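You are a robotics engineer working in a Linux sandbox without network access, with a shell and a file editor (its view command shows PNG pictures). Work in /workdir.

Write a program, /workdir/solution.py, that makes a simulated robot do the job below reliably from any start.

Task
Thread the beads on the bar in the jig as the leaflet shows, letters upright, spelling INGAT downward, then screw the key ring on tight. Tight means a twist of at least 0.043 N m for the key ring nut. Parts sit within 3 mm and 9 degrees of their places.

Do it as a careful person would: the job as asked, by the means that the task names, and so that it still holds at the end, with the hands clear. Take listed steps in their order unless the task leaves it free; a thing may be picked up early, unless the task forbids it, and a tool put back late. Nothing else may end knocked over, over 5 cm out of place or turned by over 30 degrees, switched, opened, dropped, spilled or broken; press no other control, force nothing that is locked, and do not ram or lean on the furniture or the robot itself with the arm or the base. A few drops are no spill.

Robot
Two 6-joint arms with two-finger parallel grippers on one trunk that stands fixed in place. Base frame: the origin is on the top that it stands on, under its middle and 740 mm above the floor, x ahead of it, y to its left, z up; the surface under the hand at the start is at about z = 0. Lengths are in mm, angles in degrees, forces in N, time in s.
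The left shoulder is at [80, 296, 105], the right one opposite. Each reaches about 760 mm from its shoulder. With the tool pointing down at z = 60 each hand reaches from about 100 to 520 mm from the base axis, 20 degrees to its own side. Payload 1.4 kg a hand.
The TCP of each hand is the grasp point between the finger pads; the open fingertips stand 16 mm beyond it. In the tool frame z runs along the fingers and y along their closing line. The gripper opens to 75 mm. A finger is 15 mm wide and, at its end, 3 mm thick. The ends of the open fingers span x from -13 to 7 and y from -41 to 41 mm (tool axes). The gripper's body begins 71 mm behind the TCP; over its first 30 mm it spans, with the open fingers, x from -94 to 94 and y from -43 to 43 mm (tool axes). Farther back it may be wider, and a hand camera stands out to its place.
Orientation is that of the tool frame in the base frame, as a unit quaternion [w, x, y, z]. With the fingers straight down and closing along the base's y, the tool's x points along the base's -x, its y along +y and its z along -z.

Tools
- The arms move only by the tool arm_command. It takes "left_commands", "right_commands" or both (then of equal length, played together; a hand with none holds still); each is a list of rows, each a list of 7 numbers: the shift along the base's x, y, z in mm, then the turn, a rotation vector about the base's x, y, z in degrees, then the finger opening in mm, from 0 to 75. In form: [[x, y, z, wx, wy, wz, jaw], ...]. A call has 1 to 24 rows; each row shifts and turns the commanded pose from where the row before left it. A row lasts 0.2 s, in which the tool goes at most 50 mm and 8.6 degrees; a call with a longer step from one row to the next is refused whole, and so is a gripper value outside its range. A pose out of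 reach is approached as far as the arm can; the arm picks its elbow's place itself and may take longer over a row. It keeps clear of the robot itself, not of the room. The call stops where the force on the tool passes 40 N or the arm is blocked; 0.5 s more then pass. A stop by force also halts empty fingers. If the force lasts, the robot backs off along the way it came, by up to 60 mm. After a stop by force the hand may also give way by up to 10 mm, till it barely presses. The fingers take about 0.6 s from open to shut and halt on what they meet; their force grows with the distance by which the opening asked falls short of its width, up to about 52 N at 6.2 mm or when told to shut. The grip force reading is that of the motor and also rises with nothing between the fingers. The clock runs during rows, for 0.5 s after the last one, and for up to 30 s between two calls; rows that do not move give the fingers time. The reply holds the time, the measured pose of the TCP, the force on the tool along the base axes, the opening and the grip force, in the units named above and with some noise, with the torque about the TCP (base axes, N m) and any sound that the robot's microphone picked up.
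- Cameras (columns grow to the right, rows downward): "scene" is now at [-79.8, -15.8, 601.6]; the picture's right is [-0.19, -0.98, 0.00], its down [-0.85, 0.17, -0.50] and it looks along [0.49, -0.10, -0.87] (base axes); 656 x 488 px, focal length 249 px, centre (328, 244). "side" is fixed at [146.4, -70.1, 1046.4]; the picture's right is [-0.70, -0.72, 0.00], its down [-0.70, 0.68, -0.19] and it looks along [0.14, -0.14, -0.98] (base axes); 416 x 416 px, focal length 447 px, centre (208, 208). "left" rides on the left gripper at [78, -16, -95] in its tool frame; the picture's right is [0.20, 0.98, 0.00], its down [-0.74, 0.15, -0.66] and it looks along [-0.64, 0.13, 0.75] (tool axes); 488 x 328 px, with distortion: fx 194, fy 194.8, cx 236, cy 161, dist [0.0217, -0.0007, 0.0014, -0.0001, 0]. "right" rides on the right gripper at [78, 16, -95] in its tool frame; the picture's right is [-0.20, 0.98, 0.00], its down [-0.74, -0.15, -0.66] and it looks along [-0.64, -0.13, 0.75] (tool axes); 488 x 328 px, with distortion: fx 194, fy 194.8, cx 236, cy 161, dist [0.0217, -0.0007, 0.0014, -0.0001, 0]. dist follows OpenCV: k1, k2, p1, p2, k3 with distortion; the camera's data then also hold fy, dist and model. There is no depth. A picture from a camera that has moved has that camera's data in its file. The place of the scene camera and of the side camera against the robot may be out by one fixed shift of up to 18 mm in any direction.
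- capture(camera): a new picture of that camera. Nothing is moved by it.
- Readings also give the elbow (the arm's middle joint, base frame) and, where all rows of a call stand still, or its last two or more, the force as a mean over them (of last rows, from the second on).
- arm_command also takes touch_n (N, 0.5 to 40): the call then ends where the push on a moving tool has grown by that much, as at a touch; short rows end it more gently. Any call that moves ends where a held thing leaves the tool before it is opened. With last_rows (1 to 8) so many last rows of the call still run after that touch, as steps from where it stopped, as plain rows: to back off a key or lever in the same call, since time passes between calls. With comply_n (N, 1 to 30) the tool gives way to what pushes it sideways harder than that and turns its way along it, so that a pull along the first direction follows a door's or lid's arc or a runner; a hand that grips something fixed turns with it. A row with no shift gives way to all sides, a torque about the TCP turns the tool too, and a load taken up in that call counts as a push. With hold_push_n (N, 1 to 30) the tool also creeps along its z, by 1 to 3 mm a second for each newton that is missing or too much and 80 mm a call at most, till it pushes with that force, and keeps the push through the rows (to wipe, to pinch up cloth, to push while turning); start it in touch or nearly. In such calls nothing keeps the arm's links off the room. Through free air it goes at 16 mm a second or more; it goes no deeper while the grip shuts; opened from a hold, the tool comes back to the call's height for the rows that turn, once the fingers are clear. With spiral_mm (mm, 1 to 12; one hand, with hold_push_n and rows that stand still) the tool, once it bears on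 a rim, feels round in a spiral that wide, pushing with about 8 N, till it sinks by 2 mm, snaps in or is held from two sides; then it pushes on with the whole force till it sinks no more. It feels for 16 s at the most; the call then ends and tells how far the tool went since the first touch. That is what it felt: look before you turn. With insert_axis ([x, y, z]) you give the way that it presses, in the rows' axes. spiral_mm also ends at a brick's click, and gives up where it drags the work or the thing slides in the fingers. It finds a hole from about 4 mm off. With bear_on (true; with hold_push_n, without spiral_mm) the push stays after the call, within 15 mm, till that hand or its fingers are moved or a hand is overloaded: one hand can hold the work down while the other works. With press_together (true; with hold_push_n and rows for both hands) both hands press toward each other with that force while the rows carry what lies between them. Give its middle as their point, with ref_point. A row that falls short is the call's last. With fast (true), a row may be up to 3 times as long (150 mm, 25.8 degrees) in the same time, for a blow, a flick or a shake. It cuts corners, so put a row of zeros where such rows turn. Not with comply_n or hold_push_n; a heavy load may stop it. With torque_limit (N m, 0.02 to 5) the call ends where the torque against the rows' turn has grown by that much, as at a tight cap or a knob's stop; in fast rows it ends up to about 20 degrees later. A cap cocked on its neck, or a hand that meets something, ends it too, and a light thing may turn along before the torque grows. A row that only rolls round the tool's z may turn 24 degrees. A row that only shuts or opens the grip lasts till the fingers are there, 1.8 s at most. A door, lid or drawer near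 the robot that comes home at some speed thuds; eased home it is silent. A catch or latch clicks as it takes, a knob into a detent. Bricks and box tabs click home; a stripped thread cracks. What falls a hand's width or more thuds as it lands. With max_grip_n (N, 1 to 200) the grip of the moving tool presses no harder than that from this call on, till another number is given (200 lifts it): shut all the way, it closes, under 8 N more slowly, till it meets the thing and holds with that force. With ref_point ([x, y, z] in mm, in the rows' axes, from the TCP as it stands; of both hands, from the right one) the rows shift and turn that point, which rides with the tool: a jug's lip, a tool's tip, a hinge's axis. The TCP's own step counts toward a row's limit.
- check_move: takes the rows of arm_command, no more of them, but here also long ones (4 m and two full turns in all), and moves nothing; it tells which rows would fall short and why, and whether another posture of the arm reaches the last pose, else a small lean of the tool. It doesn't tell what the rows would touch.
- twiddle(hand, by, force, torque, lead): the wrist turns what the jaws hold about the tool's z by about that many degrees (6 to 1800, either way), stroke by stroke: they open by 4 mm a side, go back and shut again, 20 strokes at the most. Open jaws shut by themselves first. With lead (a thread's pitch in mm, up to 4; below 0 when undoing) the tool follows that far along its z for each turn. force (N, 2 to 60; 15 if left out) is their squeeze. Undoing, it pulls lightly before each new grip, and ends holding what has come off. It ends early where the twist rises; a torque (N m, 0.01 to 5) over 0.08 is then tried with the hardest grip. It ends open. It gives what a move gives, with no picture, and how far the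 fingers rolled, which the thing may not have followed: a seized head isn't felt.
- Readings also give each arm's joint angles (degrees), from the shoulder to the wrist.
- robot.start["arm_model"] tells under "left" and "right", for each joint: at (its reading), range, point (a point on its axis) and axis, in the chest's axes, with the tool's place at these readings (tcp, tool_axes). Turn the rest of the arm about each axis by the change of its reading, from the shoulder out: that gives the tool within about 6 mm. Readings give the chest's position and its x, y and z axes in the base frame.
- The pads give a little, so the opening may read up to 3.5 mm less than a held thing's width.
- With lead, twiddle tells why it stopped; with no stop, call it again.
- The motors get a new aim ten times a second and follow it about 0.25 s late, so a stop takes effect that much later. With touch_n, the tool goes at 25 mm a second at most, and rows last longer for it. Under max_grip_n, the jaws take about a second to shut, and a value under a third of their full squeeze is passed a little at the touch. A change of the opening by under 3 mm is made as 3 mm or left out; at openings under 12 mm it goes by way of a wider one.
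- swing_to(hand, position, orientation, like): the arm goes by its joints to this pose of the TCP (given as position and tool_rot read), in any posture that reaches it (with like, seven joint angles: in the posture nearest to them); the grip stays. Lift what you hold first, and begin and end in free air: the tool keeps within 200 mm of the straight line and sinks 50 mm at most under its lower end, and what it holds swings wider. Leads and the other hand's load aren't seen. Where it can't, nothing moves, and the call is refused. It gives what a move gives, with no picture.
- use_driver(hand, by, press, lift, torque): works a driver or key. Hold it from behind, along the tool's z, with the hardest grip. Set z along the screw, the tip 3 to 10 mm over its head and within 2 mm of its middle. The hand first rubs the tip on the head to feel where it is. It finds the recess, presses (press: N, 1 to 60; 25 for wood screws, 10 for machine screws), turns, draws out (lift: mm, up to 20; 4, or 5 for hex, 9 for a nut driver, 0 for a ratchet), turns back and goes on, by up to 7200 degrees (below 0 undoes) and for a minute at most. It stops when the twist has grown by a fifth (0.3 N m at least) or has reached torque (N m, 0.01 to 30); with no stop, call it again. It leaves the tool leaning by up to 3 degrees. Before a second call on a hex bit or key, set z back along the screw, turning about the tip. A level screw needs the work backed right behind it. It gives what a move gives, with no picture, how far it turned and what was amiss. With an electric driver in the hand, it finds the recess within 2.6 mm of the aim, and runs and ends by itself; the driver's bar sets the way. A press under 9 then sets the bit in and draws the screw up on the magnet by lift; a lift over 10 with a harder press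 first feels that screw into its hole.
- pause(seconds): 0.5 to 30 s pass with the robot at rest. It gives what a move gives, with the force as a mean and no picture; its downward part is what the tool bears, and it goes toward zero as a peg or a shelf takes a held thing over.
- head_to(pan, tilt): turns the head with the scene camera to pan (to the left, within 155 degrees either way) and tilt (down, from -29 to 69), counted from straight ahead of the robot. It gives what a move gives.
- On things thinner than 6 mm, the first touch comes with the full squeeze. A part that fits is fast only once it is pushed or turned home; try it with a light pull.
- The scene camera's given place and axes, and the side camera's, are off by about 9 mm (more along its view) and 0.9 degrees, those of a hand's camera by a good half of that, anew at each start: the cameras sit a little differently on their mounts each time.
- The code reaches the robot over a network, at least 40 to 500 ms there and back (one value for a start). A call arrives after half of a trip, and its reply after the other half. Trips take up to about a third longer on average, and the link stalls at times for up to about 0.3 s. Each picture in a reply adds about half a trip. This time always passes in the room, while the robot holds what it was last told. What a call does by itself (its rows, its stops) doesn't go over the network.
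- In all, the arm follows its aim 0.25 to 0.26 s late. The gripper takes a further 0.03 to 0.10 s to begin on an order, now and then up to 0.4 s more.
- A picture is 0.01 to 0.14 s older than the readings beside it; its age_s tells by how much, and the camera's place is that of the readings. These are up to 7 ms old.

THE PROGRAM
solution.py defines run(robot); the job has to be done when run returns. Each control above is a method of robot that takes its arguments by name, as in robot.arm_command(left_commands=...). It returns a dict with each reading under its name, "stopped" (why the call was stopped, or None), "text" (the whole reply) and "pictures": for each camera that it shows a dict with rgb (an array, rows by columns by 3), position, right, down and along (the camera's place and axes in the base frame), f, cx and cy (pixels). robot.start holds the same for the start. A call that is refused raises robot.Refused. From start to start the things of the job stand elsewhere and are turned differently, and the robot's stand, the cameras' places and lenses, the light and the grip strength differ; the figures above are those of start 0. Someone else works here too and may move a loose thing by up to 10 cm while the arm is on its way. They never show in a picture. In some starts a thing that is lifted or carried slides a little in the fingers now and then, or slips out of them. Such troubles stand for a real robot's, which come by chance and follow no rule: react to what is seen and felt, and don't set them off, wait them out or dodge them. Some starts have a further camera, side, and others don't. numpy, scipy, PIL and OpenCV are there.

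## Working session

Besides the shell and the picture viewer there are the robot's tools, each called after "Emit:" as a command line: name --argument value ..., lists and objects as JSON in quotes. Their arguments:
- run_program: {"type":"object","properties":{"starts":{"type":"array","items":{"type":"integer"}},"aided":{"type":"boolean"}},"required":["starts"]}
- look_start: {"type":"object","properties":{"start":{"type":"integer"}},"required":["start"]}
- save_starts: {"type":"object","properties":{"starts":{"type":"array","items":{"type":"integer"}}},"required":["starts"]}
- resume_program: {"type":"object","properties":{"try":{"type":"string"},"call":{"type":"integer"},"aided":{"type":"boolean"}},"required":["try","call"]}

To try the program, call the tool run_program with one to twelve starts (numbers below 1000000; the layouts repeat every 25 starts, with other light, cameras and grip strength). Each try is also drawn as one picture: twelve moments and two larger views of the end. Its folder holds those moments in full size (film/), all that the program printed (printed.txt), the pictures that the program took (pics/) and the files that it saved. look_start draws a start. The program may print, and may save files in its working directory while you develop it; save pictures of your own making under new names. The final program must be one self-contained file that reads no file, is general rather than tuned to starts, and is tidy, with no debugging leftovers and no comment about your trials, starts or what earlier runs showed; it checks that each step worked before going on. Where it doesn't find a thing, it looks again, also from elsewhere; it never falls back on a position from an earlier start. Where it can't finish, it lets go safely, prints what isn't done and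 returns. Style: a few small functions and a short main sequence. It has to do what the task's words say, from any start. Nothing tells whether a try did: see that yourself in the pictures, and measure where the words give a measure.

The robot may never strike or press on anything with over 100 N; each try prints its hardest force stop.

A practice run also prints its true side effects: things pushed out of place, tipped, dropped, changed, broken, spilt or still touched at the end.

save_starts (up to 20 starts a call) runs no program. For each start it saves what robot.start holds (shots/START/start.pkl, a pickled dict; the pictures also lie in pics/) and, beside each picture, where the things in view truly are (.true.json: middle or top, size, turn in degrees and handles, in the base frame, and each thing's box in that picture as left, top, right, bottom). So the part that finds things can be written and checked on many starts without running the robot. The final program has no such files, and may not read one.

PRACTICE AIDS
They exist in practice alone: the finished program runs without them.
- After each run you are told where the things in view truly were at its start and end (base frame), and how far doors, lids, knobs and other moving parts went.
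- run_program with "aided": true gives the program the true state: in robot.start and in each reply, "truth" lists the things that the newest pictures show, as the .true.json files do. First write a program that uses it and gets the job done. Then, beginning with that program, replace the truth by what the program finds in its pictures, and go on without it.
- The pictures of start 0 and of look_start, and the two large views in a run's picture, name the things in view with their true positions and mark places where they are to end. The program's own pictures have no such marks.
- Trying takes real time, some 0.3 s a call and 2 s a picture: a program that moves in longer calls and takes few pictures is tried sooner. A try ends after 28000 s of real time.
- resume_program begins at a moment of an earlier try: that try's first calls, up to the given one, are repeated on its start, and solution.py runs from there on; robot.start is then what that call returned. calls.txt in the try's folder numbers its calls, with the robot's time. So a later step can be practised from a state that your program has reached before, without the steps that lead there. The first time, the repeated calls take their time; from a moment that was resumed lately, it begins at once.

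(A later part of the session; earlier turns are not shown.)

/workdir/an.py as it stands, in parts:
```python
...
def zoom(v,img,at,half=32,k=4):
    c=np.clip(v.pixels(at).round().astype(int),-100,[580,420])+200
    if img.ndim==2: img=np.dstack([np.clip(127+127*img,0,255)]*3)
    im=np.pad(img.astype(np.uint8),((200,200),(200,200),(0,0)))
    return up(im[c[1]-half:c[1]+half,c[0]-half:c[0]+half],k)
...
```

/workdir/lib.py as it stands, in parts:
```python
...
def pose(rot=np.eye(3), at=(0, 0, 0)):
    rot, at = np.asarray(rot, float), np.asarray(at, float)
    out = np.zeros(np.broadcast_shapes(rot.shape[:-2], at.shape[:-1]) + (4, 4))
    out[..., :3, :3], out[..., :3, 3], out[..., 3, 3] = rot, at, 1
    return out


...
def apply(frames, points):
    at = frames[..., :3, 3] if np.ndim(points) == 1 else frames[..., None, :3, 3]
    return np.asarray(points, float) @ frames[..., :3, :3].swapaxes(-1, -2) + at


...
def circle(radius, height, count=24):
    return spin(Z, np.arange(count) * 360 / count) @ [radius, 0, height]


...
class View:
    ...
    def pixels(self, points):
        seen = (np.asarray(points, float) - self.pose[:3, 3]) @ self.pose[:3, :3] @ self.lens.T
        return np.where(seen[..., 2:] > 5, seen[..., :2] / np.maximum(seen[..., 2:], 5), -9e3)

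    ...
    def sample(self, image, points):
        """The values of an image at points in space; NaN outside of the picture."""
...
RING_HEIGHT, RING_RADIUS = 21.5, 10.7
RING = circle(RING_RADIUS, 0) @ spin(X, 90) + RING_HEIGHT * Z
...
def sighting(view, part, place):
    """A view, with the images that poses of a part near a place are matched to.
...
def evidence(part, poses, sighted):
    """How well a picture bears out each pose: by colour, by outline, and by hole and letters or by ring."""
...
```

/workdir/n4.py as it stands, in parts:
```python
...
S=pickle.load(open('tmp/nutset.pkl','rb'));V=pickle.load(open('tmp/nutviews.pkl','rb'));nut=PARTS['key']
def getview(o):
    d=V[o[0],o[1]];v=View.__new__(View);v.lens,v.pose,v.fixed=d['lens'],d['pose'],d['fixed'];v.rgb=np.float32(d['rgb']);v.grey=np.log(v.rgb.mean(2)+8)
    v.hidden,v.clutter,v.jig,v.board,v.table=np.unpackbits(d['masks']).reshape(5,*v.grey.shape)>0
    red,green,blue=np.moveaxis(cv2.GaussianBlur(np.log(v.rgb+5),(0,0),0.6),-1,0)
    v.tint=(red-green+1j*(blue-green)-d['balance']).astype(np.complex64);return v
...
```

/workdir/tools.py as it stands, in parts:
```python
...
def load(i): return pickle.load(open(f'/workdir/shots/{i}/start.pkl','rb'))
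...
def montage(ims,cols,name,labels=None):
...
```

```bash
cd /workdir && cat src/00_head.py src/10_kin.py src/20_view.py
```

```text
"""Threads the charm's beads on the bar in the jig and screws the key ring on.

The grid on the bead board gives each hand picture its true pose. From such pictures the
arms are calibrated, and all places are kept in the board's frame (mm; z = 0 on the table,
y toward the leaflet). A pose is a 4 x 4 matrix.
"""
import itertools
from collections import namedtuple
from contextlib import suppress

import cv2
import numpy as np
from numpy.linalg import inv, norm
from scipy.optimize import least_squares
from scipy.spatial.distance import cdist
from scipy.spatial.transform import Rotation

# From the bar's foot up, as on the leaflet: colour, shape and letter.
CHARM = [("red", "flower", ""), ("purple", "cube", "T"), ("blue", "cube", "A"), ("green", "cube", "G"),
         ("yellow", "cube", "N"), ("pink", "cube", "I"), ("white", "round", ""), ("steel", "nut", "")]
SPARES = [("orange", "cube", "S"), ("teal", "cube", "E")]

X, Y, Z = np.eye(3)
BOARD_HALF, BOARD_TOP = np.array([280.0, 115.0]), 8.0
JIG_HALF, JIG_TOP = np.array([35.0, 25.0]), 30.0
BAR, BAR_TOP = np.array([0.0, -20.0]), 142.0
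FOOT_TOP, BEAD = 35.0, 14.0
CUSHION, WALL = np.array([220.0, -45.0]), 385.0
LEAFLET_HALF, LEAFLET_DEPTH, LEAFLET_BACK, LEAFLET_HEIGHT = 210.0, 135.0, 193.0, 265.0


class Trouble(Exception):
    """A step did not work out."""


# ---------------------------------------------------------------- geometry

def pose(rot=np.eye(3), at=(0, 0, 0)):
    rot, at = np.asarray(rot, float), np.asarray(at, float)
    out = np.zeros(np.broadcast_shapes(rot.shape[:-2], at.shape[:-1]) + (4, 4))
    out[..., :3, :3], out[..., :3, 3], out[..., 3, 3] = rot, at, 1
    return out


def turn(vector):
    """The rotation matrices of rotation vectors in degrees."""
    vector = np.asarray(vector, float)
    rots = Rotation.from_rotvec(np.radians(vector.reshape(-1, 3))).as_matrix()
    return rots.reshape(vector.shape + (3,))


def spin(axis, degrees):
    return turn(np.multiply.outer(degrees, axis))


def turn_of(frames):
    """The rotation vectors of poses or rotation matrices, in degrees."""
    rots = Rotation.from_matrix(frames[..., :3, :3].reshape(-1, 3, 3))
    return rots.as_rotvec(degrees=True).reshape(frames.shape[:-2] + (3,))


def shifted(frames, by):
    return pose(frames[..., :3, :3], frames[..., :3, 3] + by)


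def change(old, new):
    """Shift and turn from one pose to another, as in a row of arm_command."""
    return np.concatenate([(new - old)[..., :3, 3], turn_of(new @ inv(old))], -1)


def moved(frames, by):
    """Poses after such a change."""
    return pose(turn(by[..., 3:]) @ frames[..., :3, :3], frames[..., :3, 3] + by[..., :3])


def apply(frames, points):
    at = frames[..., :3, 3] if np.ndim(points) == 1 else frames[..., None, :3, 3]
    return np.asarray(points, float) @ frames[..., :3, :3].swapaxes(-1, -2) + at


def span(low, high, step):
    return np.linspace(low, high, int(np.ceil(abs(high - low) / step)) + 1)


def lattice(*axes):
    return np.stack(np.meshgrid(*axes, indexing="ij"), -1).reshape(-1, len(axes)).astype(float)


def circle(radius, height, count=24):
    return spin(Z, np.arange(count) * 360 / count) @ [radius, 0, height]


def outline(half, step):
    """Points along a level rectangle's sides, and their outward normals."""
    points, normals = [], []
    for axis, sign in itertools.product((0, 1), (1, -1)):
        normal, along = sign * np.eye(3)[axis], np.eye(3)[1 - axis]
        for s in span(3 - half[1 - axis], half[1 - axis] - 3, step):
            points.append(normal * half[axis] + along * s)
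            normals.append(normal)
    return np.array(points), np.array(normals)


def block(half, top):
    """The corners of a box that stands on the table."""
    return lattice([-1, 1], [-1, 1], [0, 1]) * [*half, top]


def box_gap(points, middle, half):
    beyond = abs(points - middle) - half
    return norm(np.maximum(beyond, 0), axis=-1) + np.minimum(beyond.max(-1), 0)


def pole_gap(points, place, radius, top):
    aside, above = norm(points[..., :2] - place, axis=-1) - radius, points[..., 2] - top
    return np.hypot(np.maximum(aside, 0), np.maximum(above, 0)) + np.minimum(np.maximum(aside, above), 0)


def ground(places):
    """The height of the table, the board or the jig under places."""
    x, y = places[..., 0], places[..., 1]
    on_board = np.minimum(BOARD_HALF[0] - abs(x), BOARD_HALF[1] - abs(y))
    on_jig = np.minimum(JIG_HALF[0] - abs(x - BAR[0]), JIG_HALF[1] - abs(y - BAR[1]))
    return np.maximum(BOARD_TOP * np.clip(on_board - 0.5, 0, 1), JIG_TOP * np.clip(on_jig - 1.5, 0, 1))


def ground_gap(points):
    return np.minimum.reduce([points[..., 2], box_gap(points, 0, [*BOARD_HALF, BOARD_TOP]),
                              box_gap(points, [*BAR, 0], [*JIG_HALF, JIG_TOP]) - 1])


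# ---------------------------------------------------------------- kinematics

UPPER_ARM, FOREARM, CROOK, WRIST_DROP = 264.0, 252.24, 13.76, 74.0
SHOULDER, WRIST = np.array([20.0, 0, 105]), np.array([-44.0, 0, -166.25])
DOWN = np.diag([-1.0, 1, -1])
LOW_STOP = np.array([-125.0, -45, 2, -88, -88, -118])
HIGH_STOP = np.array([125.0, 118, 175, 88, 88, 118])


def skeleton(q):
    """Shoulder, elbow, forearm's end and wrist in the frame of the arm's foot."""
    lean = np.radians(np.cumsum(q[..., 1:4], -1) - [0, CROOK, 0])
    links = np.stack([np.sin(lean), 0 * lean, np.cos(lean)], -1) * [[UPPER_ARM], [FOREARM], [WRIST_DROP]]
    points = SHOULDER + np.cumsum(np.concatenate([0 * links[..., :1, :], links], -2), -2)
    return points @ spin(Z, -q[..., 0])


def tool_of(q):
    """The tool's pose in the frame of the arm's foot."""
    rot = (spin(Z, q[..., 0]) @ spin(Y, q[..., 1:4].sum(-1) - 180) @ spin(X, -q[..., 4])
           @ spin(Z, -q[..., 5]) @ DOWN)
    return pose(rot, skeleton(q)[..., 3, :] - rot @ WRIST)


def joints_of(tool):
    """The joint angles for poses of the tool; far beyond the stops if out of reach."""
    wrist = apply(tool, WRIST)
    pan = np.arctan2(wrist[..., 1], wrist[..., 0])
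    rot = spin(Z, -np.degrees(pan)) @ tool[..., :3, :3] @ DOWN
    pitch = np.arctan2(rot[..., 0, 2], rot[..., 2, 2])
    out = norm(wrist[..., :2], axis=-1) - SHOULDER[0] + WRIST_DROP * np.sin(pitch)
    up = wrist[..., 2] - SHOULDER[2] + WRIST_DROP * np.cos(pitch)
    cosine = (out ** 2 + up ** 2 - UPPER_ARM ** 2 - FOREARM ** 2) / (2 * UPPER_ARM * FOREARM)
    bend = np.arccos(np.clip(cosine, -1, 1))
    lift = np.arctan2(out, up) - np.arctan2(FOREARM * np.sin(bend), UPPER_ARM + FOREARM * np.cos(bend))
    q = np.degrees(np.stack([pan, lift, bend, pitch - lift - bend + np.pi,
                             np.arcsin(np.clip(rot[..., 1, 2], -1, 1)),
                             np.arctan2(-rot[..., 1, 0], rot[..., 1, 1])], -1))
    return q + [0, 0, CROOK, -CROOK, 0, 0] - 999.0 * (cosine[..., None] > 0.98)


def leeway(q):
    """Degrees to the nearest stop, beyond what friction takes."""
    return np.minimum(q - LOW_STOP, HIGH_STOP - q).min(-1) - 1.5


def loads(q):
    """How much the arm's weight bears on each joint, roughly from -1 to 1."""
    lean = np.radians(np.cumsum(q[..., 1:4], -1))
    sine, sideways, none = np.sin(lean), np.radians(q[..., 4]), 0 * q[..., 0]
    hand = sine[..., 2] * (1 + np.cos(sideways)) / 2
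    return np.stack([none, (sine[..., 0] + sine[..., 1]) / 2, sine[..., 1] + 0.3 * hand - 1, hand,
                     -np.sin(sideways) * np.cos(lean[..., 2]), none], -1)


def friction(q):
    """By how many degrees each joint trails its aim."""
    return np.array([0.52, 0.2 + 1.7 * abs(loads(q)[1]), 0.95, 0.85, 0.95, 0.78])


# ---------------------------------------------------------------- pictures

class View:
    """A picture without distortion, and the pose of its camera."""

    def __init__(self, picture):
        self.lens = np.array([[picture["f"], 0, picture["cx"]],
                              [0, picture.get("fy", picture["f"]), picture["cy"]], [0, 0, 1.0]])
        rgb = picture["rgb"].astype(np.float32)
        if picture.get("dist") is not None:
            maps = cv2.initUndistortRectifyMap(self.lens, np.array(picture["dist"], float), None,
                                               self.lens, rgb.shape[1::-1], cv2.CV_32F)
            rgb = cv2.remap(rgb, *maps, cv2.INTER_CUBIC, borderMode=cv2.BORDER_REPLICATE)
        self.rgb = np.clip(rgb, 0, 255)
        self.grey = np.log(self.rgb.mean(2) + 8)
        self.hidden = np.zeros(self.grey.shape, bool)
        axes = np.array([picture["right"], picture["down"], picture["along"]]).T
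        self.pose = pose(Rotation.from_matrix(axes).as_matrix(), picture["position"])

    def pixels(self, points):
        seen = (np.asarray(points, float) - self.pose[:3, 3]) @ self.pose[:3, :3] @ self.lens.T
        return np.where(seen[..., 2:] > 5, seen[..., :2] / np.maximum(seen[..., 2:], 5), -9e3)

    def rays(self, pixels):
        """Directions in the camera's own axes."""
        pixels = np.asarray(pixels, float)
        return np.concatenate([pixels, np.ones_like(pixels[..., :1])], -1) @ inv(self.lens).T

    def on_level(self, pixels, height):
        way = self.rays(pixels) @ self.pose[:3, :3].T
        return self.pose[:3, 3] + way * (height - self.pose[2, 3]) / np.minimum(way[..., 2:], -1e-3)

    def hide(self, corners):
        self.hidden = self.hidden | self.covered(corners)

    def covered(self, corners):
        """The pixels that a convex body covers, as far as it lies before the camera."""
        local = apply(inv(self.pose), corners)
        front, back = local[local[:, 2] > 10], local[local[:, 2] <= 10]
        share = (front[:, None, 2:] - 10) / (front[:, None, 2:] - back[:, 2:])
        local = np.vstack([front, (front[:, None] + share * (back - front[:, None])).reshape(-1, 3)])
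        mask = np.zeros(self.grey.shape, np.uint8)
        if len(local):
            hull = cv2.convexHull(np.round(self.pixels(apply(self.pose, local)) * 8).astype(np.int32))
            cv2.fillConvexPoly(mask, hull, 1, shift=3)
        return mask > 0

    def sample(self, image, points):
        """The values of an image at points in space; NaN outside of the picture."""
        where = self.pixels(points).astype(np.float32)
        flat = np.resize(where.reshape(-1, 2), (-(-where.size // 2000), 1000, 2))
        values = cv2.remap(image, flat, None, cv2.INTER_LINEAR, borderValue=(np.nan,) * 4)
        return values.reshape(-1, *image.shape[2:])[:where.size // 2].reshape(
            where.shape[:-1] + image.shape[2:])


def board_match(view, frames):
    """How well the edges of board and jig show, for each of some poses of the board."""
    image = np.where(view.hidden, np.nan, view.grey)

    def grey(points):
        return view.sample(image, apply(frames, points))

    edge, out = outline(BOARD_HALF, 5)
    around = np.fmax(grey(edge + 4 * out + BOARD_TOP * Z), grey(edge + 4 * out))
    score = np.nansum(np.clip(around - grey(edge - 4 * out + BOARD_TOP * Z), 0, 0.6), 1)
    edge, out = outline(JIG_HALF, 2.5)
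    edge = edge + [*BAR, JIG_TOP]
    return score + np.nansum(np.clip(grey(edge - 4 * out) - grey(edge + 4 * out), 0, 0.6), 1)


def find_board(view):
    """The board's pose in the frame of the scene view, and how well it shows there."""
    step = 5.0
    xs, ys = span(-200, 900, step), span(-800, 800, step)
    top = view.sample(view.grey, lattice(xs, ys, [BOARD_TOP]).reshape(len(xs), len(ys), 3))
    middle = np.nanmean(np.nanpercentile(top, [15, 85]))
    bright = np.nan_to_num(np.clip((top - middle) / 0.3, -1, 1))
    cells = lattice(*[span(-340, 340, step)] * 2, [0])
    best = (-np.inf,)
    for yaw in range(0, 180, 3):
        gap = (np.abs(cells @ turn(Z * yaw))[:, :2] - BOARD_HALF).max(1)
        kernel = 1.0 * ((gap > 0) & (gap < 25)) - 0.4 * (gap < 0)
        match = cv2.filter2D(bright, -1, kernel.reshape(137, 137), borderType=cv2.BORDER_CONSTANT)
        i, j = np.unravel_index(match.argmax(), match.shape)
        best = max(best, (match[i, j], xs[i], ys[j], yaw))
    _, x, y, yaw = best
    yaw += 180 * (turn(Z * yaw)[:2, 1] @ [x, y] < 0)
    found = np.array([x, y, 0, yaw])
    for reach in (12, 6, 3, 1.5):
        tries = found + lattice(*[np.linspace(-reach, reach, 5)] * 3, np.linspace(-1, 1, 5) * reach / 5)
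        score = board_match(view, pose(spin(Z, tries[:, 3]), tries[:, :3]))
        found = tries[np.argsort(score)[-5:]].mean(0)
    return pose(turn(Z * found[3]), found[:3]), score.max()


def find_leaflet(view):
    """The pose of the middle of the leaflet's front edge; the view is in the board's frame."""
    blue = np.log(view.rgb[..., 2] + 8) - np.log(view.rgb[..., 0] + 8)
    up = np.array([0, LEAFLET_DEPTH, LEAFLET_HEIGHT])
    way = up / norm(up)
    foot = np.outer(span(-200, 200, 8), X)
    side = np.outer(span(0.05, 0.95, 0.03), up)
    edge = np.vstack([foot, foot + up, side + LEAFLET_HALF * X, side - LEAFLET_HALF * X])
    out = np.repeat([-way, way, X, -X], [len(foot), len(foot), len(side), len(side)], 0)

    def match(tries):
        rots = spin(Z, -tries[:, 2])
        inner, outer = ((edge + s * out) @ rots + (tries * [1, 1, 0])[:, None] for s in (-4, 4))
        paper = view.sample(blue, inner) - view.sample(blue, outer)
        light = view.sample(view.grey, inner) - view.sample(view.grey, outer)
        return np.nansum(np.clip(paper, 0, 0.2) + np.clip(light, 0, 0.15), 1)

    tries = lattice(span(-200, 200, 8), span(125, 260, 5), span(-15, 15, 1.5))
    found = tries[np.concatenate([match(part) for part in np.array_split(tries, 20)]).argmax()]
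    tries = found + lattice(span(-8, 8, 2), span(-5, 5, 1), span(-1.5, 1.5, 0.5))
    x, y, yaw = tries[np.argsort(match(tries))[-10:]].mean(0)
    return pose(turn(Z * yaw), (x, y, 0))


def grid_points(view):
    """Points on thin bright lines: their pixels, the lines' normals, strength and ground."""
    smooth = cv2.GaussianBlur(view.grey, (0, 0), 1.1)
    gx, gy, xx, yy, xy = (cv2.Sobel(smooth, -1, a, b, scale=(a + b) / 8)
                          for a, b in ((1, 0), (0, 1), (2, 0), (0, 2), (1, 1)))
    spread = np.hypot((xx - yy) / 2, xy)
    strength = spread - (xx + yy) / 2
    angle = np.arctan2(-2 * xy, yy - xx) / 2
    normal = np.dstack([np.cos(angle), np.sin(angle)])
    offset = (gx * normal[..., 0] + gy * normal[..., 1]) / np.maximum(strength, 1e-6)
    ground = cv2.medianBlur(view.grey, 5)
    flat = cv2.morphologyEx(ground, cv2.MORPH_GRADIENT, np.ones((7, 7), np.uint8)) < 0.35
    good = flat & (abs(offset) < 0.55) & (strength > 0.005) & (spread > 0.3 * strength)
    good[:3] = good[view.hidden] = good[:, :3] = good[:, -3:] = False
    pixels = np.argwhere(good)[:, ::-1] + offset[good, None] * normal[good]
    return pixels, normal[good], strength[good], ground[good]


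class GridFit:
    """Fits a view's pose to the board's 10 mm grid, from one patch outward."""
    ORIGIN = np.array([0.0, 5.0, BOARD_TOP])

    def __init__(self, view):
        pixels, normal, strength, ground = grid_points(view)
        self.start = shifted(view.pose, -self.ORIGIN)
        rays, places = view.rays(pixels), view.on_level(pixels, BOARD_TOP)
        across = np.c_[normal, -(normal * rays[:, :2]).sum(1)] @ view.pose[:3, :3].T
        slant = np.arctan2(abs(across[:, 1]), abs(across[:, 0])) - np.pi / 4
        depth = (places - view.pose[:3, 3]) @ view.pose[:3, 2]
        good = ((abs(places[:, :2]) < BOARD_HALF + 12).all(1) & (abs(slant) > 0.35)
                & (depth ** 2 < 3 * view.lens[0, 0] * self.start[2, 3]))
        if good.sum() < 200:
            raise Trouble("no grid in view")
        good &= ground < np.percentile(ground[good], 30) + 0.5
        good &= strength >= np.sort(strength[good])[-3000:][0]
        self.rays, self.places = rays[good], (places[good] - self.ORIGIN)[:, :2]
        self.axis = (slant[good] > 0).astype(int)
        self.weight = np.minimum(strength[good] / np.percentile(strength[good], 75), 1) ** 2

    def step(self, camera, weight, scale, lines=None):
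        way, index = self.rays @ camera[:3, :3].T, (np.arange(len(self.axis)), self.axis)
        reach = -way * camera[2, 3] / way[:, 2:]
        place = (reach + camera[:3, 3])[index]
        self.miss = (place + 5) % 10 - 5 if lines is None else place - lines
        slope = np.eye(3)[self.axis]
        slope[:, 2] = -way[index] / way[:, 2]
        jac = np.c_[slope, np.radians(np.cross(reach, slope))]
        weighted = jac.T * weight / (1 + (self.miss / scale) ** 2) ** 2
        self.firmness = weighted @ jac + np.diag([0.001] * 3 + [0.03] * 3)
        return moved(camera, -np.linalg.solve(self.firmness, weighted @ self.miss))

    def grow(self, seed):
        far = norm(self.places - seed, axis=1)
        lines, weight = np.zeros(len(far)), self.weight * (far < 30)
        for axis in (0, 1):
            some = (self.axis == axis) & (far < 30)
            waves = lattice(*[np.linspace(-0.024, 0.024, 17)] * 2) + np.eye(2)[axis] / 10
            phases = waves @ (self.places[some] - seed).T
            sums = np.exp(2j * np.pi * phases) @ self.weight[some]
            count = phases[abs(sums).argmax()] - np.angle(sums[abs(sums).argmax()]) / 2 / np.pi
            lines[some] = 10 * (np.round(count) + np.round(seed[axis] / 10))
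            weight[some] *= abs(count - np.round(count)) < 0.2
        camera = self.start
        for scale in (100, 100, 2):
            camera = self.step(camera, weight, scale, lines)
        for radius, scale in itertools.product((35, 45, 60, 80, 110, 150, 220, 600, 600), (1.5, 0.8)):
            camera = self.step(camera, self.weight * (far < radius), scale)
        hits = np.bincount(self.axis, self.weight * np.cos(self.miss * np.pi / 5), 2)
        return camera, (hits / (np.bincount(self.axis, self.weight, 2) + 10)).min()

    def solve(self, doubt):
        """The camera's pose, but for whole cells of the grid. The less expected, the better it has to fit."""
        seeds = self.places[::max(1, len(self.places) // 60)]
        near = norm(self.places - seeds[:, None], axis=2) < 30
        rich = np.minimum(near @ (self.weight * self.axis), near @ (self.weight * (1 - self.axis)))
        for _ in range(4):
            seed = seeds[rich.argmax()]
            rich[norm(seeds - seed, axis=1) < 30] = -1
            camera, score = self.grow(seed)
            if score > 0.7 + min(0.2 * norm(change(self.start, camera)[3:]) / doubt, 0.17):
                cells = np.round((camera - self.start)[:2, 3] / 10)
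                return shifted(camera, self.ORIGIN - [*cells * 10, 0])
        raise Trouble("the grid does not fit")


def fix_on_grid(view, doubt):
    """Sets the view's true pose, which lies about doubt mm from the present one.

    Gives the matrix that weighs an error of this pose, as a shift and a turn.
    """
    fit = GridFit(view)
    guess, view.pose = view.pose, fit.solve(doubt)
    shifts = 10 * lattice(*[span(-1, 1, 1 / (1 + doubt // 4))] * 2, [0]) * (1 + doubt // 4)
    score = board_match(view, pose(at=-shifts))
    score -= (norm(shifts + (view.pose - guess)[:3, 3] * [1, 1, 0], axis=1) / doubt) ** 2 / 2
    view.pose = shifted(view.pose, shifts[score.argmax()])
    miss = change(guess, view.pose)
    if score.max() - np.sort(score)[-2] < 3 or max(abs(miss[2]), 2 * norm(miss[3:])) > 4 * doubt:
        view.pose = guess
        raise Trouble("the grid leaves the camera's place in doubt")
    return np.linalg.cholesky(inv(inv(fit.firmness) + np.diag([0.4] * 3 + [0.13] * 3) ** 2)).T


def find_fingertips(brightest):
    """The pixels of the open fingers' two tips, in the brightest of many grey pictures."""
    smooth = cv2.resize(brightest, None, fx=4, fy=4, interpolation=cv2.INTER_CUBIC)
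    tips = []
    for left, right in ((150, 236), (236, 330)):
        patch = np.exp(smooth[400:800, 4 * left:4 * right])
        dark, bright = np.percentile(patch[-80:], 10), np.percentile(patch[:200], 20)
        labels = cv2.connectedComponents((patch < (dark + bright) / 2).astype(np.uint8))[1]
        rows, columns = np.nonzero(labels == np.bincount(labels[-1])[1:].argmax() + 1)
        end = rows < rows.min() + 8
        tips.append((np.array([columns[end].mean() + 4 * left, rows[end].mean() + 400]) - 1.5) / 4)
    return np.array(tips)
```

```bash
cd /workdir && cat src/30_arm.py; cat n5.py n6.py; cat mk.sh
```

```text
# ---------------------------------------------------------------- arms

ARM_FOOT = np.array([38.0, 102, 68])
FINGERTIPS = np.array([[5.7, -39.05, 16], [5.7, 39.05, 16]])
FINGER = np.array([[-6, 0, 17], [7, 0, 17], [7, 4, 17], [-6, 4, 17],
                   [-60, 0, -62], [14, 0, -62], [14, 34, -62], [-60, 34, -62.0]])
RAIL = lattice([-60, 16], [-75, 75], [-60, -85])
MIRROR = np.array([[1, 1, 1, 1], [1, -1, 1, 1]])
FINGER_BALLS = np.array([[3.5, 1, 12.5, 3.5], [-3, 1, 12.5, 3.5], [2, 2, 2, 6], [-10, 2, 2, 6],
                         [1, 4, -13, 9], [-16, 4, -13, 9], [-1, 7, -33, 13], [-27, 7, -33, 13],
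                         [-2, 17, -60, 18], [-30, 17, -58, 21], [-56, 16, -62, 18], [-80, 16, -68, 16]])
HAND_BALLS = np.array([[-24, 25, -82, 23], [-24, -25, -82, 23], [-66, 25, -86, 25], [-66, -25, -86, 25],
                       [-44, 0, -118, 33], [-44, 0, -166, 40], [0, 6, -116, 12], [25, 9, -115, 12],
                       [50, 12, -114, 12], [85, 16, -108, 21.0]])
LINK_SHARES = np.vstack([np.linspace(*np.eye(4)[i:i + 2], 6)[1:] for i in (0, 1)] + [[0, 0, 0.5, 0.5]])
USUAL_ERRORS = np.array([[0, 0, 0, 0, 0, 0], [0, 0, 0, 0, 0, 0], [0, 0.6, -0.6, 0.9, -0.6, 0], [0] * 6])
ROW_UNITS = np.repeat([0.1, 0.01], 3)
ERROR_SIZES = np.array([[20, 20, 10, 1, 1, 1], [0.5, 1, 1, 4, 1, 2], [0.5] * 6, [4, 4, 10, 0.5, 0.5, 0.5]])


class Arm:
    """One arm: its calibration, its camera, and moves that make up for the joints' friction."""

    def __init__(self, robot, side, board):
        self.robot, self.side = robot, side
        self.foot = pose(at=(60, 300 if side == "left" else -300, 0))
        self.stand = inv(board) @ self.foot
        self.command = None
        self.read(robot.start)
        self.jaw, self.extra = 75.0, np.zeros((2, 6))
        self.eye = View(robot.start["pictures"][side])
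        self.mount = inv(self.foot @ tool_of(self.q)) @ self.eye.pose
        self.errors, self.rest, self.fixes = USUAL_ERRORS, np.zeros(6), []
        self.brightest, self.tips, self.balance = self.eye.grey, None, 0
        self.load, self.held = None, None

    def read(self, reply):
        rot = Rotation.from_quat(np.roll(reply[self.side + "_tool_rot"], -1)).as_matrix()
        tool = inv(self.foot) @ pose(rot, reply[self.side + "_position"])
        self.q = joints_of(tool)
        self.opening, self.twist = reply[self.side + "_opening"], reply[self.side + "_torque"][2]
        self.stopped = reply.get("stopped") or "out of reach" in reply.get("text", "") and "out of reach"
        if self.stopped or self.command is None:
            self.command = tool

    def model(self, q, errors):
        """The true poses of the tool, and the camera's in the tool's frame."""
        stand, offset, sag, mount = errors
        return (moved(self.stand, stand) @ tool_of(q + offset + sag * loads(q)),
                self.mount @ moved(np.eye(4), mount))

    def tool(self, q=None):
        return moved(self.model(self.q if q is None else q, self.errors)[0], self.rest)

    def camera(self, tools):
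        return tools @ self.mount @ moved(np.eye(4), self.errors[3])

    def joints(self, tools):
        stand, offset, sag, _ = self.errors
        q = joints_of(inv(moved(self.stand, stand)) @ moved(tools, -self.rest))
        return q - offset - sag * loads(q - offset)

    def heading(self, places):
        """The direction from the arm's foot to places, in degrees."""
        way = np.asarray(places)[..., :2] - self.stand[:2, 3]
        return np.degrees(np.arctan2(way[..., 1], way[..., 0]))

    def margin(self):
        """The room to keep around the arm, which is less once it is calibrated."""
        return 18 if len(self.fixes) > 2 else 45

    def calibrate(self):
        """Fits the errors of stand, joints and camera mount to the fixed pictures."""
        q, cameras, weights = map(np.array, zip(*self.fixes[:15], *self.fixes[15:][-45:]))

        def misses(flat):
            tools, mount = self.model(q, flat.reshape(4, 6))
            tips = []
            if self.tips is not None:
                self.eye.pose = mount
                tips = (self.eye.pixels(FINGERTIPS) - self.tips).ravel()
            return np.r_[(weights @ change(tools @ mount, cameras)[..., None]).ravel(),
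                         np.repeat(tips, 8), (flat - USUAL_ERRORS.ravel()) / ERROR_SIZES.ravel()]

        self.errors = least_squares(misses, self.errors.ravel(), loss="soft_l1", f_scale=2,
                                    x_scale=ERROR_SIZES.ravel(), ftol=1e-3).x.reshape(4, 6)

    def look(self):
        """A picture by the hand's camera, in its true pose if the grid shows."""
        view = View(self.robot.capture(camera=self.side)["pictures"][self.side])
        view.pose = self.camera(np.eye(4))
        view.hide(RAIL)
        for sign in (1, -1):
            view.hide((FINGER + Y * self.opening / 2) * [1, sign, 1])
        if self.opening > 74:
            self.brightest = np.maximum(self.brightest, view.grey)
        view.pose = self.camera(self.tool())
        try:
            weight = fix_on_grid(view, max(2.0, 15 / (1 + len(self.fixes))))
        except Trouble:
            view.fixed = False
            return view
        if len(self.fixes) < 15 or abs(self.q - self.fixes[-1][0]).max() > 8:
            self.fixes.append((self.q, view.pose, weight))
            self.calibrate()
        tool, mount = self.model(self.q, self.errors)
        self.rest, view.fixed = change(tool, view.pose @ inv(mount)), True
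        return view

    def play(self, aims, step=30.0, **options):
        """Commands the tool through joint angles, by so many mm a row; tells whether it got through."""
        rows, last = [], joints_of(self.command)
        for aim in np.clip(aims, LOW_STOP + 0.5, HIGH_STOP - 0.5):
            rough = np.diff(tool_of(np.linspace(last, aim, 9))[:, :3, 3], axis=0)
            count = max(norm(rough, axis=1).max() * 8 / step, abs(aim - last).sum() / 8.4)
            for frame in tool_of(np.linspace(last, aim, int(count) + 2)[1:]):
                row = np.round(change(self.command, frame) / ROW_UNITS) * ROW_UNITS
                self.command = moved(self.command, row)
                rows.append(row.tolist() + [self.jaw])
            last = aim
        for first in range(0, len(rows), 24):
            self.read(self.robot.arm_command(**{self.side + "_commands": rows[first:first + 24]}, **options))
            if self.stopped:
                return False
        return True

    def send(self, path, step=30.0, **options):
        """Goes through joint angles. The aims lead by what friction takes, and relax at the end."""
        aims, here, ways = [], self.q, np.zeros(6)
        for q in path:
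            ways, here = np.where(abs(q - here) > 0.02, np.sign(q - here), ways), q
            aims.append(q + ways * (friction(q) + np.where(ways > 0, *self.extra)))
        if not self.play(aims + [aims[-1]] * 3 + [here], step, **options):
            return False
        short = np.clip(ways * (here - self.q), -0.5, 0.5)
        self.extra = np.clip(self.extra + 0.7 * short * [ways > 0, ways < 0], -0.5, 0.7)
        return True

    def settle(self, target, allowed, frame=np.eye(4), tries=12):
        """Brings a frame that rides on the tool to a pose; gives the miss as a multiple of the allowed.

        Every joint that moves lands a little at random, so each try moves as few as will do.
        """
        for _ in range(tries):
            here = self.tool() @ frame
            miss = change(here, target) / allowed
            if norm(miss) < 1:
                break
            effect = change(here, self.tool(self.q + np.eye(6)) @ frame) / allowed
            choices = lattice(*[[0, 1]] * 6)[1:]
            effects = choices[..., None] * effect
            steps = np.linalg.solve(effects @ effects.swapaxes(1, 2) + 0.02 * np.eye(6),
                                    (effects @ miss)[..., None])[..., 0]
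            scatter = 0.09 * norm(effect, axis=1)
            cost = norm(steps @ effect - miss, axis=1) ** 2 + choices @ scatter ** 2
            if not self.send([self.q + steps[cost.argmin()]], step=12):
                break
        return norm(change(self.tool() @ frame, target) / allowed)

    def glide(self, target, speed=8.0, **options):
        """Takes the tool in a straight line to a pose, by so many mm a row."""
        here = self.tool()
        way = change(here, target)
        count = int(max(norm(way[:3]) / speed, norm(way[3:]) / 6)) + 1
        path = self.joints(moved(here, np.outer(np.arange(1, count + 1) / count, way)))
        if leeway(path).min() < -12:
            raise Trouble("out of the %s arm's reach" % self.side)
        return self.send(path, **options)

    def grip(self, jaw, force=15.0):
        """Sets the fingers' opening; gives the one that they reach."""
        self.jaw = float(jaw)
        self.read(self.robot.arm_command(**{self.side + "_commands": [[0.0] * 6 + [self.jaw]] * 2},
                                         max_grip_n=force))
        return self.opening

    def holds(self):
        return self.jaw == 0 and self.opening > 8

    def base(self):
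        """The pose of the robot's base frame."""
        return moved(self.stand, self.errors[0]) @ inv(self.foot)

    def hand(self, jaw):
        """Centres and radii of balls that cover the hand; the first eight cover the fingers' ends."""
        fingers = ((FINGER_BALLS + [0, jaw / 2, 0, 0])[:, None] * MIRROR).reshape(-1, 4)
        balls = np.vstack([fingers, HAND_BALLS * MIRROR[int(self.side == "left")]])
        return balls[:, :3], balls[:, 3]

    def balls(self, q, jaw):
        """The same for the whole arm at joint angles."""
        centres, radii = self.hand(jaw)
        bones = apply(moved(self.stand, self.errors[0]), LINK_SHARES @ skeleton(q))
        return np.concatenate([apply(self.tool(q), centres), bones], -2), np.r_[radii, [45] * len(LINK_SHARES)]

    def own_gap(self, q, jaw):
        """The room between the hand and the arm's own foot and upper arm."""
        centres, radii = self.hand(jaw)
        shoulder, elbow = np.moveaxis(skeleton(q)[..., :2, None, :], -3, 0)
        centres, way = apply(tool_of(q), centres), (elbow - shoulder) / UPPER_ARM
        along = np.clip(((centres - shoulder) * way).sum(-1, keepdims=True), 0, UPPER_ARM)
        gaps = np.minimum(norm(centres - shoulder - along * way, axis=-1) - 48, box_gap(centres, 0, ARM_FOOT))
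        return (gaps - radii).min(-1)


from n4 import *
k=int(sys.argv[1]);out=[];dice=np.random.default_rng(0);t0=time.time()
for j,o in list(enumerate(S))[k::2]:
    if not o[2] and o[5]<0.3: continue
    if o[2] and o[4]['tilt']>20 and j%3: continue
    v=getview(o);s=sighting(v,nut,o[3]);nut.pose=None;P=fit(nut,o[3],[s],dice)
    out.append((j,P,evidence(nut,P[None],s)[:,0],norm(v.pose[:3,3]-P[:3,3])))
pickle.dump(out,open(f'tmp/nutfit{k}.pkl','wb'));print(len(out),time.time()-t0)
from an import *
S=pickle.load(open('tmp/nutset.pkl','rb'))
F=sum((pickle.load(open(f'tmp/nutfit{k}.pkl','rb')) for k in(0,1)),[])
def err(o,P): return norm((apply(P,12.3*Z)-o[4]['at'])[:2])
pc=lambda x,q:np.percentile(x,q,axis=0).round(2).T.tolist()
for name,f in(('upright',lambda o:o[2] and o[4]['tilt']<20),('lying',lambda o:o[2] and o[4]['tilt']>=20)):
    G=[x for x in F if f(S[x[0]])]
    e=np.array([err(S[x[0]],x[1]) for x in G]);e0=np.array([err(S[x[0]],S[x[0]][6]) for x in G]);E=np.array([x[2] for x in G])
    print(name,len(G),'err new',pc(e,[50,75,90,95]),'old',pc(e0,[50,75,90,95]));print('   ev',pc(E[e<5],[2,10,50]))
G=[x for x in F if not S[x[0]][2]];E=np.array([x[2] for x in G]);print('neg',len(G),pc(E,[50,90,98,100]))
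if __name__=='__main__':
    im=np.full((600,600,3),255,np.uint8)
    for t in np.arange(0,2.1,0.5): cv2.line(im,(int(150+200*t),0),(int(150+200*t),600),(200,)*3);cv2.line(im,(0,int(550-250*t)),(600,int(550-250*t)),(200,)*3)
    for j,P,E,far in F:
        o=S[j];c=(255,0,0) if not o[2] else (255,180,0) if err(o,P)>5 else (0,0,255) if o[4]['tilt']<20 else (0,160,0)
        cv2.circle(im,(int(150+200*(E[0]+E[1])),int(550-250*E[2])),3 if far<220 else 2,c,-1 if far<220 else 1)
    save('m',im)
#!/bin/bash
cd /workdir; cat src/*.py > lib.py
if [ -n "$1" ]; then cat lib.py dev/harness.py dev/$1.py > solution.py; fi
if [ -n "$2" ]; then python3 -c "
import base64,zlib,sys
print('BLOB=%r'%base64.b64encode(zlib.compress(open('$2','rb').read())))" >> solution.py; fi
```

```bash
cd /workdir && cat n4.py && cat > n8.py <<'E'
from n4 import *
F=sum((pickle.load(open(f'tmp/nutfit{k}.pkl','rb')) for k in(0,1)),[])
def err(o,P): return norm((apply(P,12.3*Z)-o[4]['at'])[:2])
out=[]
for j,P,E,far in F:
    o=S[j];v=getview(o);s=sighting(v,nut,P[:3,3]);_,images=s
    poses=P[None]
    radial=(RING-RING_HEIGHT*Z)/RING_RADIUS
    aside=np.cross(np.cross(Y,radial),apply(inv(poses),v.pose[:3,3])[:,None]);aside*=np.sign((aside*radial).sum(-1,keepdims=True))/norm(aside,axis=-1,keepdims=True)
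    on,ar,ins=(v.sample(images,apply(poses,RING+by*aside))[...,1][0] for by in(0,3.5,-3.5))
    cl=np.nan_to_num(v.sample(np.float32(v.clutter),apply(P,RING)),nan=1)
    clb=np.nan_to_num(v.sample(np.float32(v.clutter),apply(P,nut.points)),nan=1).mean()
    out.append(dict(j=j,pos=o[2],up=bool(o[2] and o[4]['tilt']<20),err=err(o,P) if o[2] else 99,E=evidence(nut,poses,s)[:,0],on=on,ar=ar,ins=ins,cl=cl,clb=clb,far=far,fitup=P[2,2]>0.7))
pickle.dump(out,open('tmp/nutfeat.pkl','wb'));print(len(out))
E
export OMP_NUM_THREADS=1 OPENBLAS_NUM_THREADS=1; ./mk.sh; time python3 n8.py
```

```text
from an import *
S=pickle.load(open('tmp/nutset.pkl','rb'));V=pickle.load(open('tmp/nutviews.pkl','rb'));nut=PARTS['key']
def getview(o):
    d=V[o[0],o[1]];v=View.__new__(View);v.lens,v.pose,v.fixed=d['lens'],d['pose'],d['fixed'];v.rgb=np.float32(d['rgb']);v.grey=np.log(v.rgb.mean(2)+8)
    v.hidden,v.clutter,v.jig,v.board,v.table=np.unpackbits(d['masks']).reshape(5,*v.grey.shape)>0
    red,green,blue=np.moveaxis(cv2.GaussianBlur(np.log(v.rgb+5),(0,0),0.6),-1,0)
    v.tint=(red-green+1j*(blue-green)-d['balance']).astype(np.complex64);return v
def err(o,P): return norm((apply(P,12.3*Z)-o[4]['at'])[:2])
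def thin_of(v,far,k=3.5):
    g=cv2.medianBlur(np.uint8(v.rgb),2*int(k*v.lens[0,0]/far+0.5)+1)
    return np.sqrt((np.log((v.rgb+8)/(g+8.0))**2).mean(2)).astype(np.float32)
if __name__=='__main__':
    rng=np.random.default_rng(1);ims=[];lab=[]
    P=[o for o in S if o[2] and err(o,o[6])<3 and o[5]<1];N=[o for o in S if not o[2] and o[5]>1]
    for o in [P[i] for i in rng.choice(len(P),16,False)]+[N[i] for i in rng.choice(len(N),8,False)]:
        v=getview(o);at=apply(o[6],12*Z);far=norm(v.pose[:3,3]-at);h=int(30*194/far)
        t=thin_of(v,far)
        a=[cv2.resize(zoom(v,x,at,h,1),(150,150),interpolation=cv2.INTER_CUBIC) for x in(v.rgb,t*5-1)]
        ims.append(np.hstack(a));lab.append(f'{o[5]:.1f} {far:.0f}')
    montage(ims,4,'m',lab)
467
real	0m23.644s
user	0m22.935s
sys	0m0.652s
```

```bash
cd /workdir && cat > n9.py <<'E'
from an import *
D=pickle.load(open('tmp/nutfeat.pkl','rb'))
nz=np.nan_to_num
def feats(d):
    on,ar,ins,cl=d['on'],d['ar'],d['ins'],d['cl']
    vis=~np.isnan(on)
    f={}
    f['body']=d['E'][0]+d['E'][1];f['col']=d['E'][0];f['rim']=d['E'][1];f['neutral']=d['E'][2]
    f['zero']=2*(nz(on)-nz(ar)).mean()
    f['masked']=2*((nz(on)-nz(ar))*(cl<0.5)).mean()
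    f['both']=2*(nz(on)-np.maximum(nz(ar),nz(ins))).mean()
    f['clb']=d['clb'];f['vis']=vis.mean()
    return f
pos=[d for d in D if d['pos'] and d['err']<5];neg=[d for d in D if not d['pos']]
pc=lambda x,q:np.percentile(x,q).round(2).tolist()
for k in feats(D[0]):
    print(k,'up',pc([feats(d)[k] for d in pos if d['up']],[2,10,25,50]),'ly',pc([feats(d)[k] for d in pos if not d['up']],[2,10,25,50]),'neg',pc([feats(d)[k] for d in neg],[50,90,98,100]))
print(len(pos),len(neg))
def test(name,fn):
    p=np.array([fn(feats(d)) for d in pos]);n=np.array([fn(feats(d)) for d in neg]);up=np.array([d['up'] for d in pos]);near=np.array([d['far']<220 for d in pos])
    print(name,'up',pc(p[up],[2,5,10,25,50]),'ly',pc(p[~up],[2,5,10,25,50]),'neg',pc(n,[50,90,98,100]),'TP near %.2f far %.2f FP %d'%((p[near]>0.7).mean(),(p[~near]>0.7).mean(),(n>0.7).sum()))
test('old',lambda f:2*min(f['body'],f['neutral']-0.2))
test('a',lambda f:min(4*(f['zero']-0.5)+0.8*f['body'],8*f['body']+0.3))
test('b',lambda f:min(4*(f['masked']-0.5)+0.8*f['body'],8*f['body']+0.3))
test('c',lambda f:4*(f['masked']-0.5)+0.8*f['body'])
test('d',lambda f:4*(f['neutral']-0.7)+1.0*f['body'])
test('e',lambda f:min(4*(f['neutral']-0.7)+1.0*f['body'],8*f['body']+0.3))
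test('f',lambda f:min(3*(f['zero']-0.5)+1.0*f['body'],10*f['body']+0.2))
test('g',lambda f:3*(f['zero']-0.55)+1.0*f['body']-3*f['clb'])
test('h',lambda f:3*(f['masked']-0.45)+1.0*f['body'])
E
python3 n9.py
```

```text
body up [0.14, 0.24, 0.35, 0.47] ly [0.37, 0.66, 0.84, 1.07] neg [0.3, 1.07, 1.44, 1.71]
col up [-0.1, -0.06, 0.02, 0.1] ly [-0.0, 0.25, 0.53, 0.69] neg [0.03, 0.57, 0.82, 0.9]
rim up [0.15, 0.27, 0.3, 0.36] ly [0.08, 0.14, 0.29, 0.51] neg [0.14, 0.49, 0.82, 1.03]
neutral up [0.88, 1.08, 1.17, 1.26] ly [0.56, 0.79, 0.99, 1.23] neg [0.68, 0.96, 1.31, 1.61]
zero up [0.88, 1.08, 1.17, 1.26] ly [0.29, 0.7, 0.95, 1.23] neg [0.48, 0.88, 1.31, 1.61]
masked up [0.82, 1.06, 1.16, 1.25] ly [0.29, 0.7, 0.96, 1.23] neg [0.0, 0.45, 0.87, 1.08]
both up [0.01, 0.19, 0.41, 0.71] ly [-0.22, 0.03, 0.25, 0.78] neg [0.1, 0.56, 0.9, 1.38]
clb up [0.0, 0.0, 0.0, 0.0] ly [0.0, 0.0, 0.0, 0.0] neg [0.85, 1.0, 1.0, 1.0]
vis up [1.0, 1.0, 1.0, 1.0] ly [0.4, 0.78, 1.0, 1.0] neg [1.0, 1.0, 1.0, 1.0]
257 181
old up [0.28, 0.33, 0.48, 0.7, 0.95] ly [0.4, 0.74, 1.03, 1.36, 1.79] neg [0.4, 1.1, 1.57, 1.75] TP near 0.85 far 0.87 FP 48
a up [1.42, 1.6, 2.05, 2.73, 3.21] ly [-0.21, 0.86, 1.55, 2.67, 3.78] neg [0.3, 1.56, 2.36, 3.44] TP near 0.99 far 0.78 FP 46
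b up [1.35, 1.49, 1.92, 2.71, 3.19] ly [-0.2, 0.44, 1.57, 2.67, 3.78] neg [-1.7, 0.38, 2.14, 3.44] TP near 0.99 far 0.74 FP 16
c up [1.76, 2.26, 2.61, 3.03, 3.42] ly [-0.2, 0.44, 1.59, 2.74, 3.78] neg [-1.7, 0.53, 2.14, 3.44] TP near 1.00 far 0.74 FP 16
d up [1.45, 1.79, 1.93, 2.3, 2.71] ly [0.45, 0.83, 1.29, 2.13, 3.19] neg [-0.0, 1.64, 2.75, 3.65] TP near 1.00 far 0.83 FP 45
e up [1.22, 1.49, 1.71, 2.22, 2.67] ly [0.45, 0.83, 1.29, 2.13, 3.19] neg [-0.0, 1.43, 2.29, 2.93] TP near 0.99 far 0.83 FP 39
f up [1.48, 1.72, 2.01, 2.39, 2.72] ly [0.04, 1.05, 1.56, 2.34, 3.27] neg [0.2, 1.56, 2.06, 3.15] TP near 0.99 far 0.78 FP 54
g up [1.65, 1.91, 2.0, 2.27, 2.58] ly [-0.15, 0.9, 1.41, 2.19, 3.12] neg [-2.28, 0.68, 1.74, 3.0] TP near 1.00 far 0.78 FP 18
h up [1.77, 2.08, 2.26, 2.56, 2.87] ly [0.19, 0.87, 1.71, 2.52, 3.42] neg [-0.98, 1.1, 2.07, 3.3] TP near 1.00 far 0.78 FP 26
```

```bash
cd /workdir && cat > n10.py <<'E'
from n4 import *
D=pickle.load(open('tmp/nutfeat.pkl','rb'))
F={x[0]:x for x in sum((pickle.load(open(f'tmp/nutfit{k}.pkl','rb')) for k in(0,1)),[])}
nz=np.nan_to_num
def sc(d): return 4*(2*((nz(d['on'])-nz(d['ar']))*(d['cl']<0.5)).mean()-0.5)+0.8*(d['E'][0]+d['E'][1])
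G=[d for d in D if not d['pos'] and sc(d)>0.7]+[d for d in D if d['pos'] and d['err']<5 and sc(d)<1.2]
ims=[];lab=[]
for d in G[:36]:
    o=S[d['j']];v=getview(o);P=F[d['j']][1];at=apply(P,12*Z);h=int(34*194/d['far'])
    rgb=v.rgb.copy()
    a=cv2.resize(zoom(v,rgb,at,h,1),(170,170),interpolation=cv2.INTER_CUBIC)
    c=v.pixels(at)
    for p in v.pixels(apply(P,np.vstack([RING[::2],[[0,0,0]]]))):
        q=((p-c)/h*85+85).astype(int);cv2.circle(a,tuple(map(int,q)),1,(255,0,0),-1)
    ims.append(a);lab.append(f"{'P' if d['pos'] else 'N'} {sc(d):.1f} {d['far']:.0f} {o[0][:3]}")
montage(ims,6,'m',lab);print(len(G))
E
python3 n10.py
```

```text
24
```

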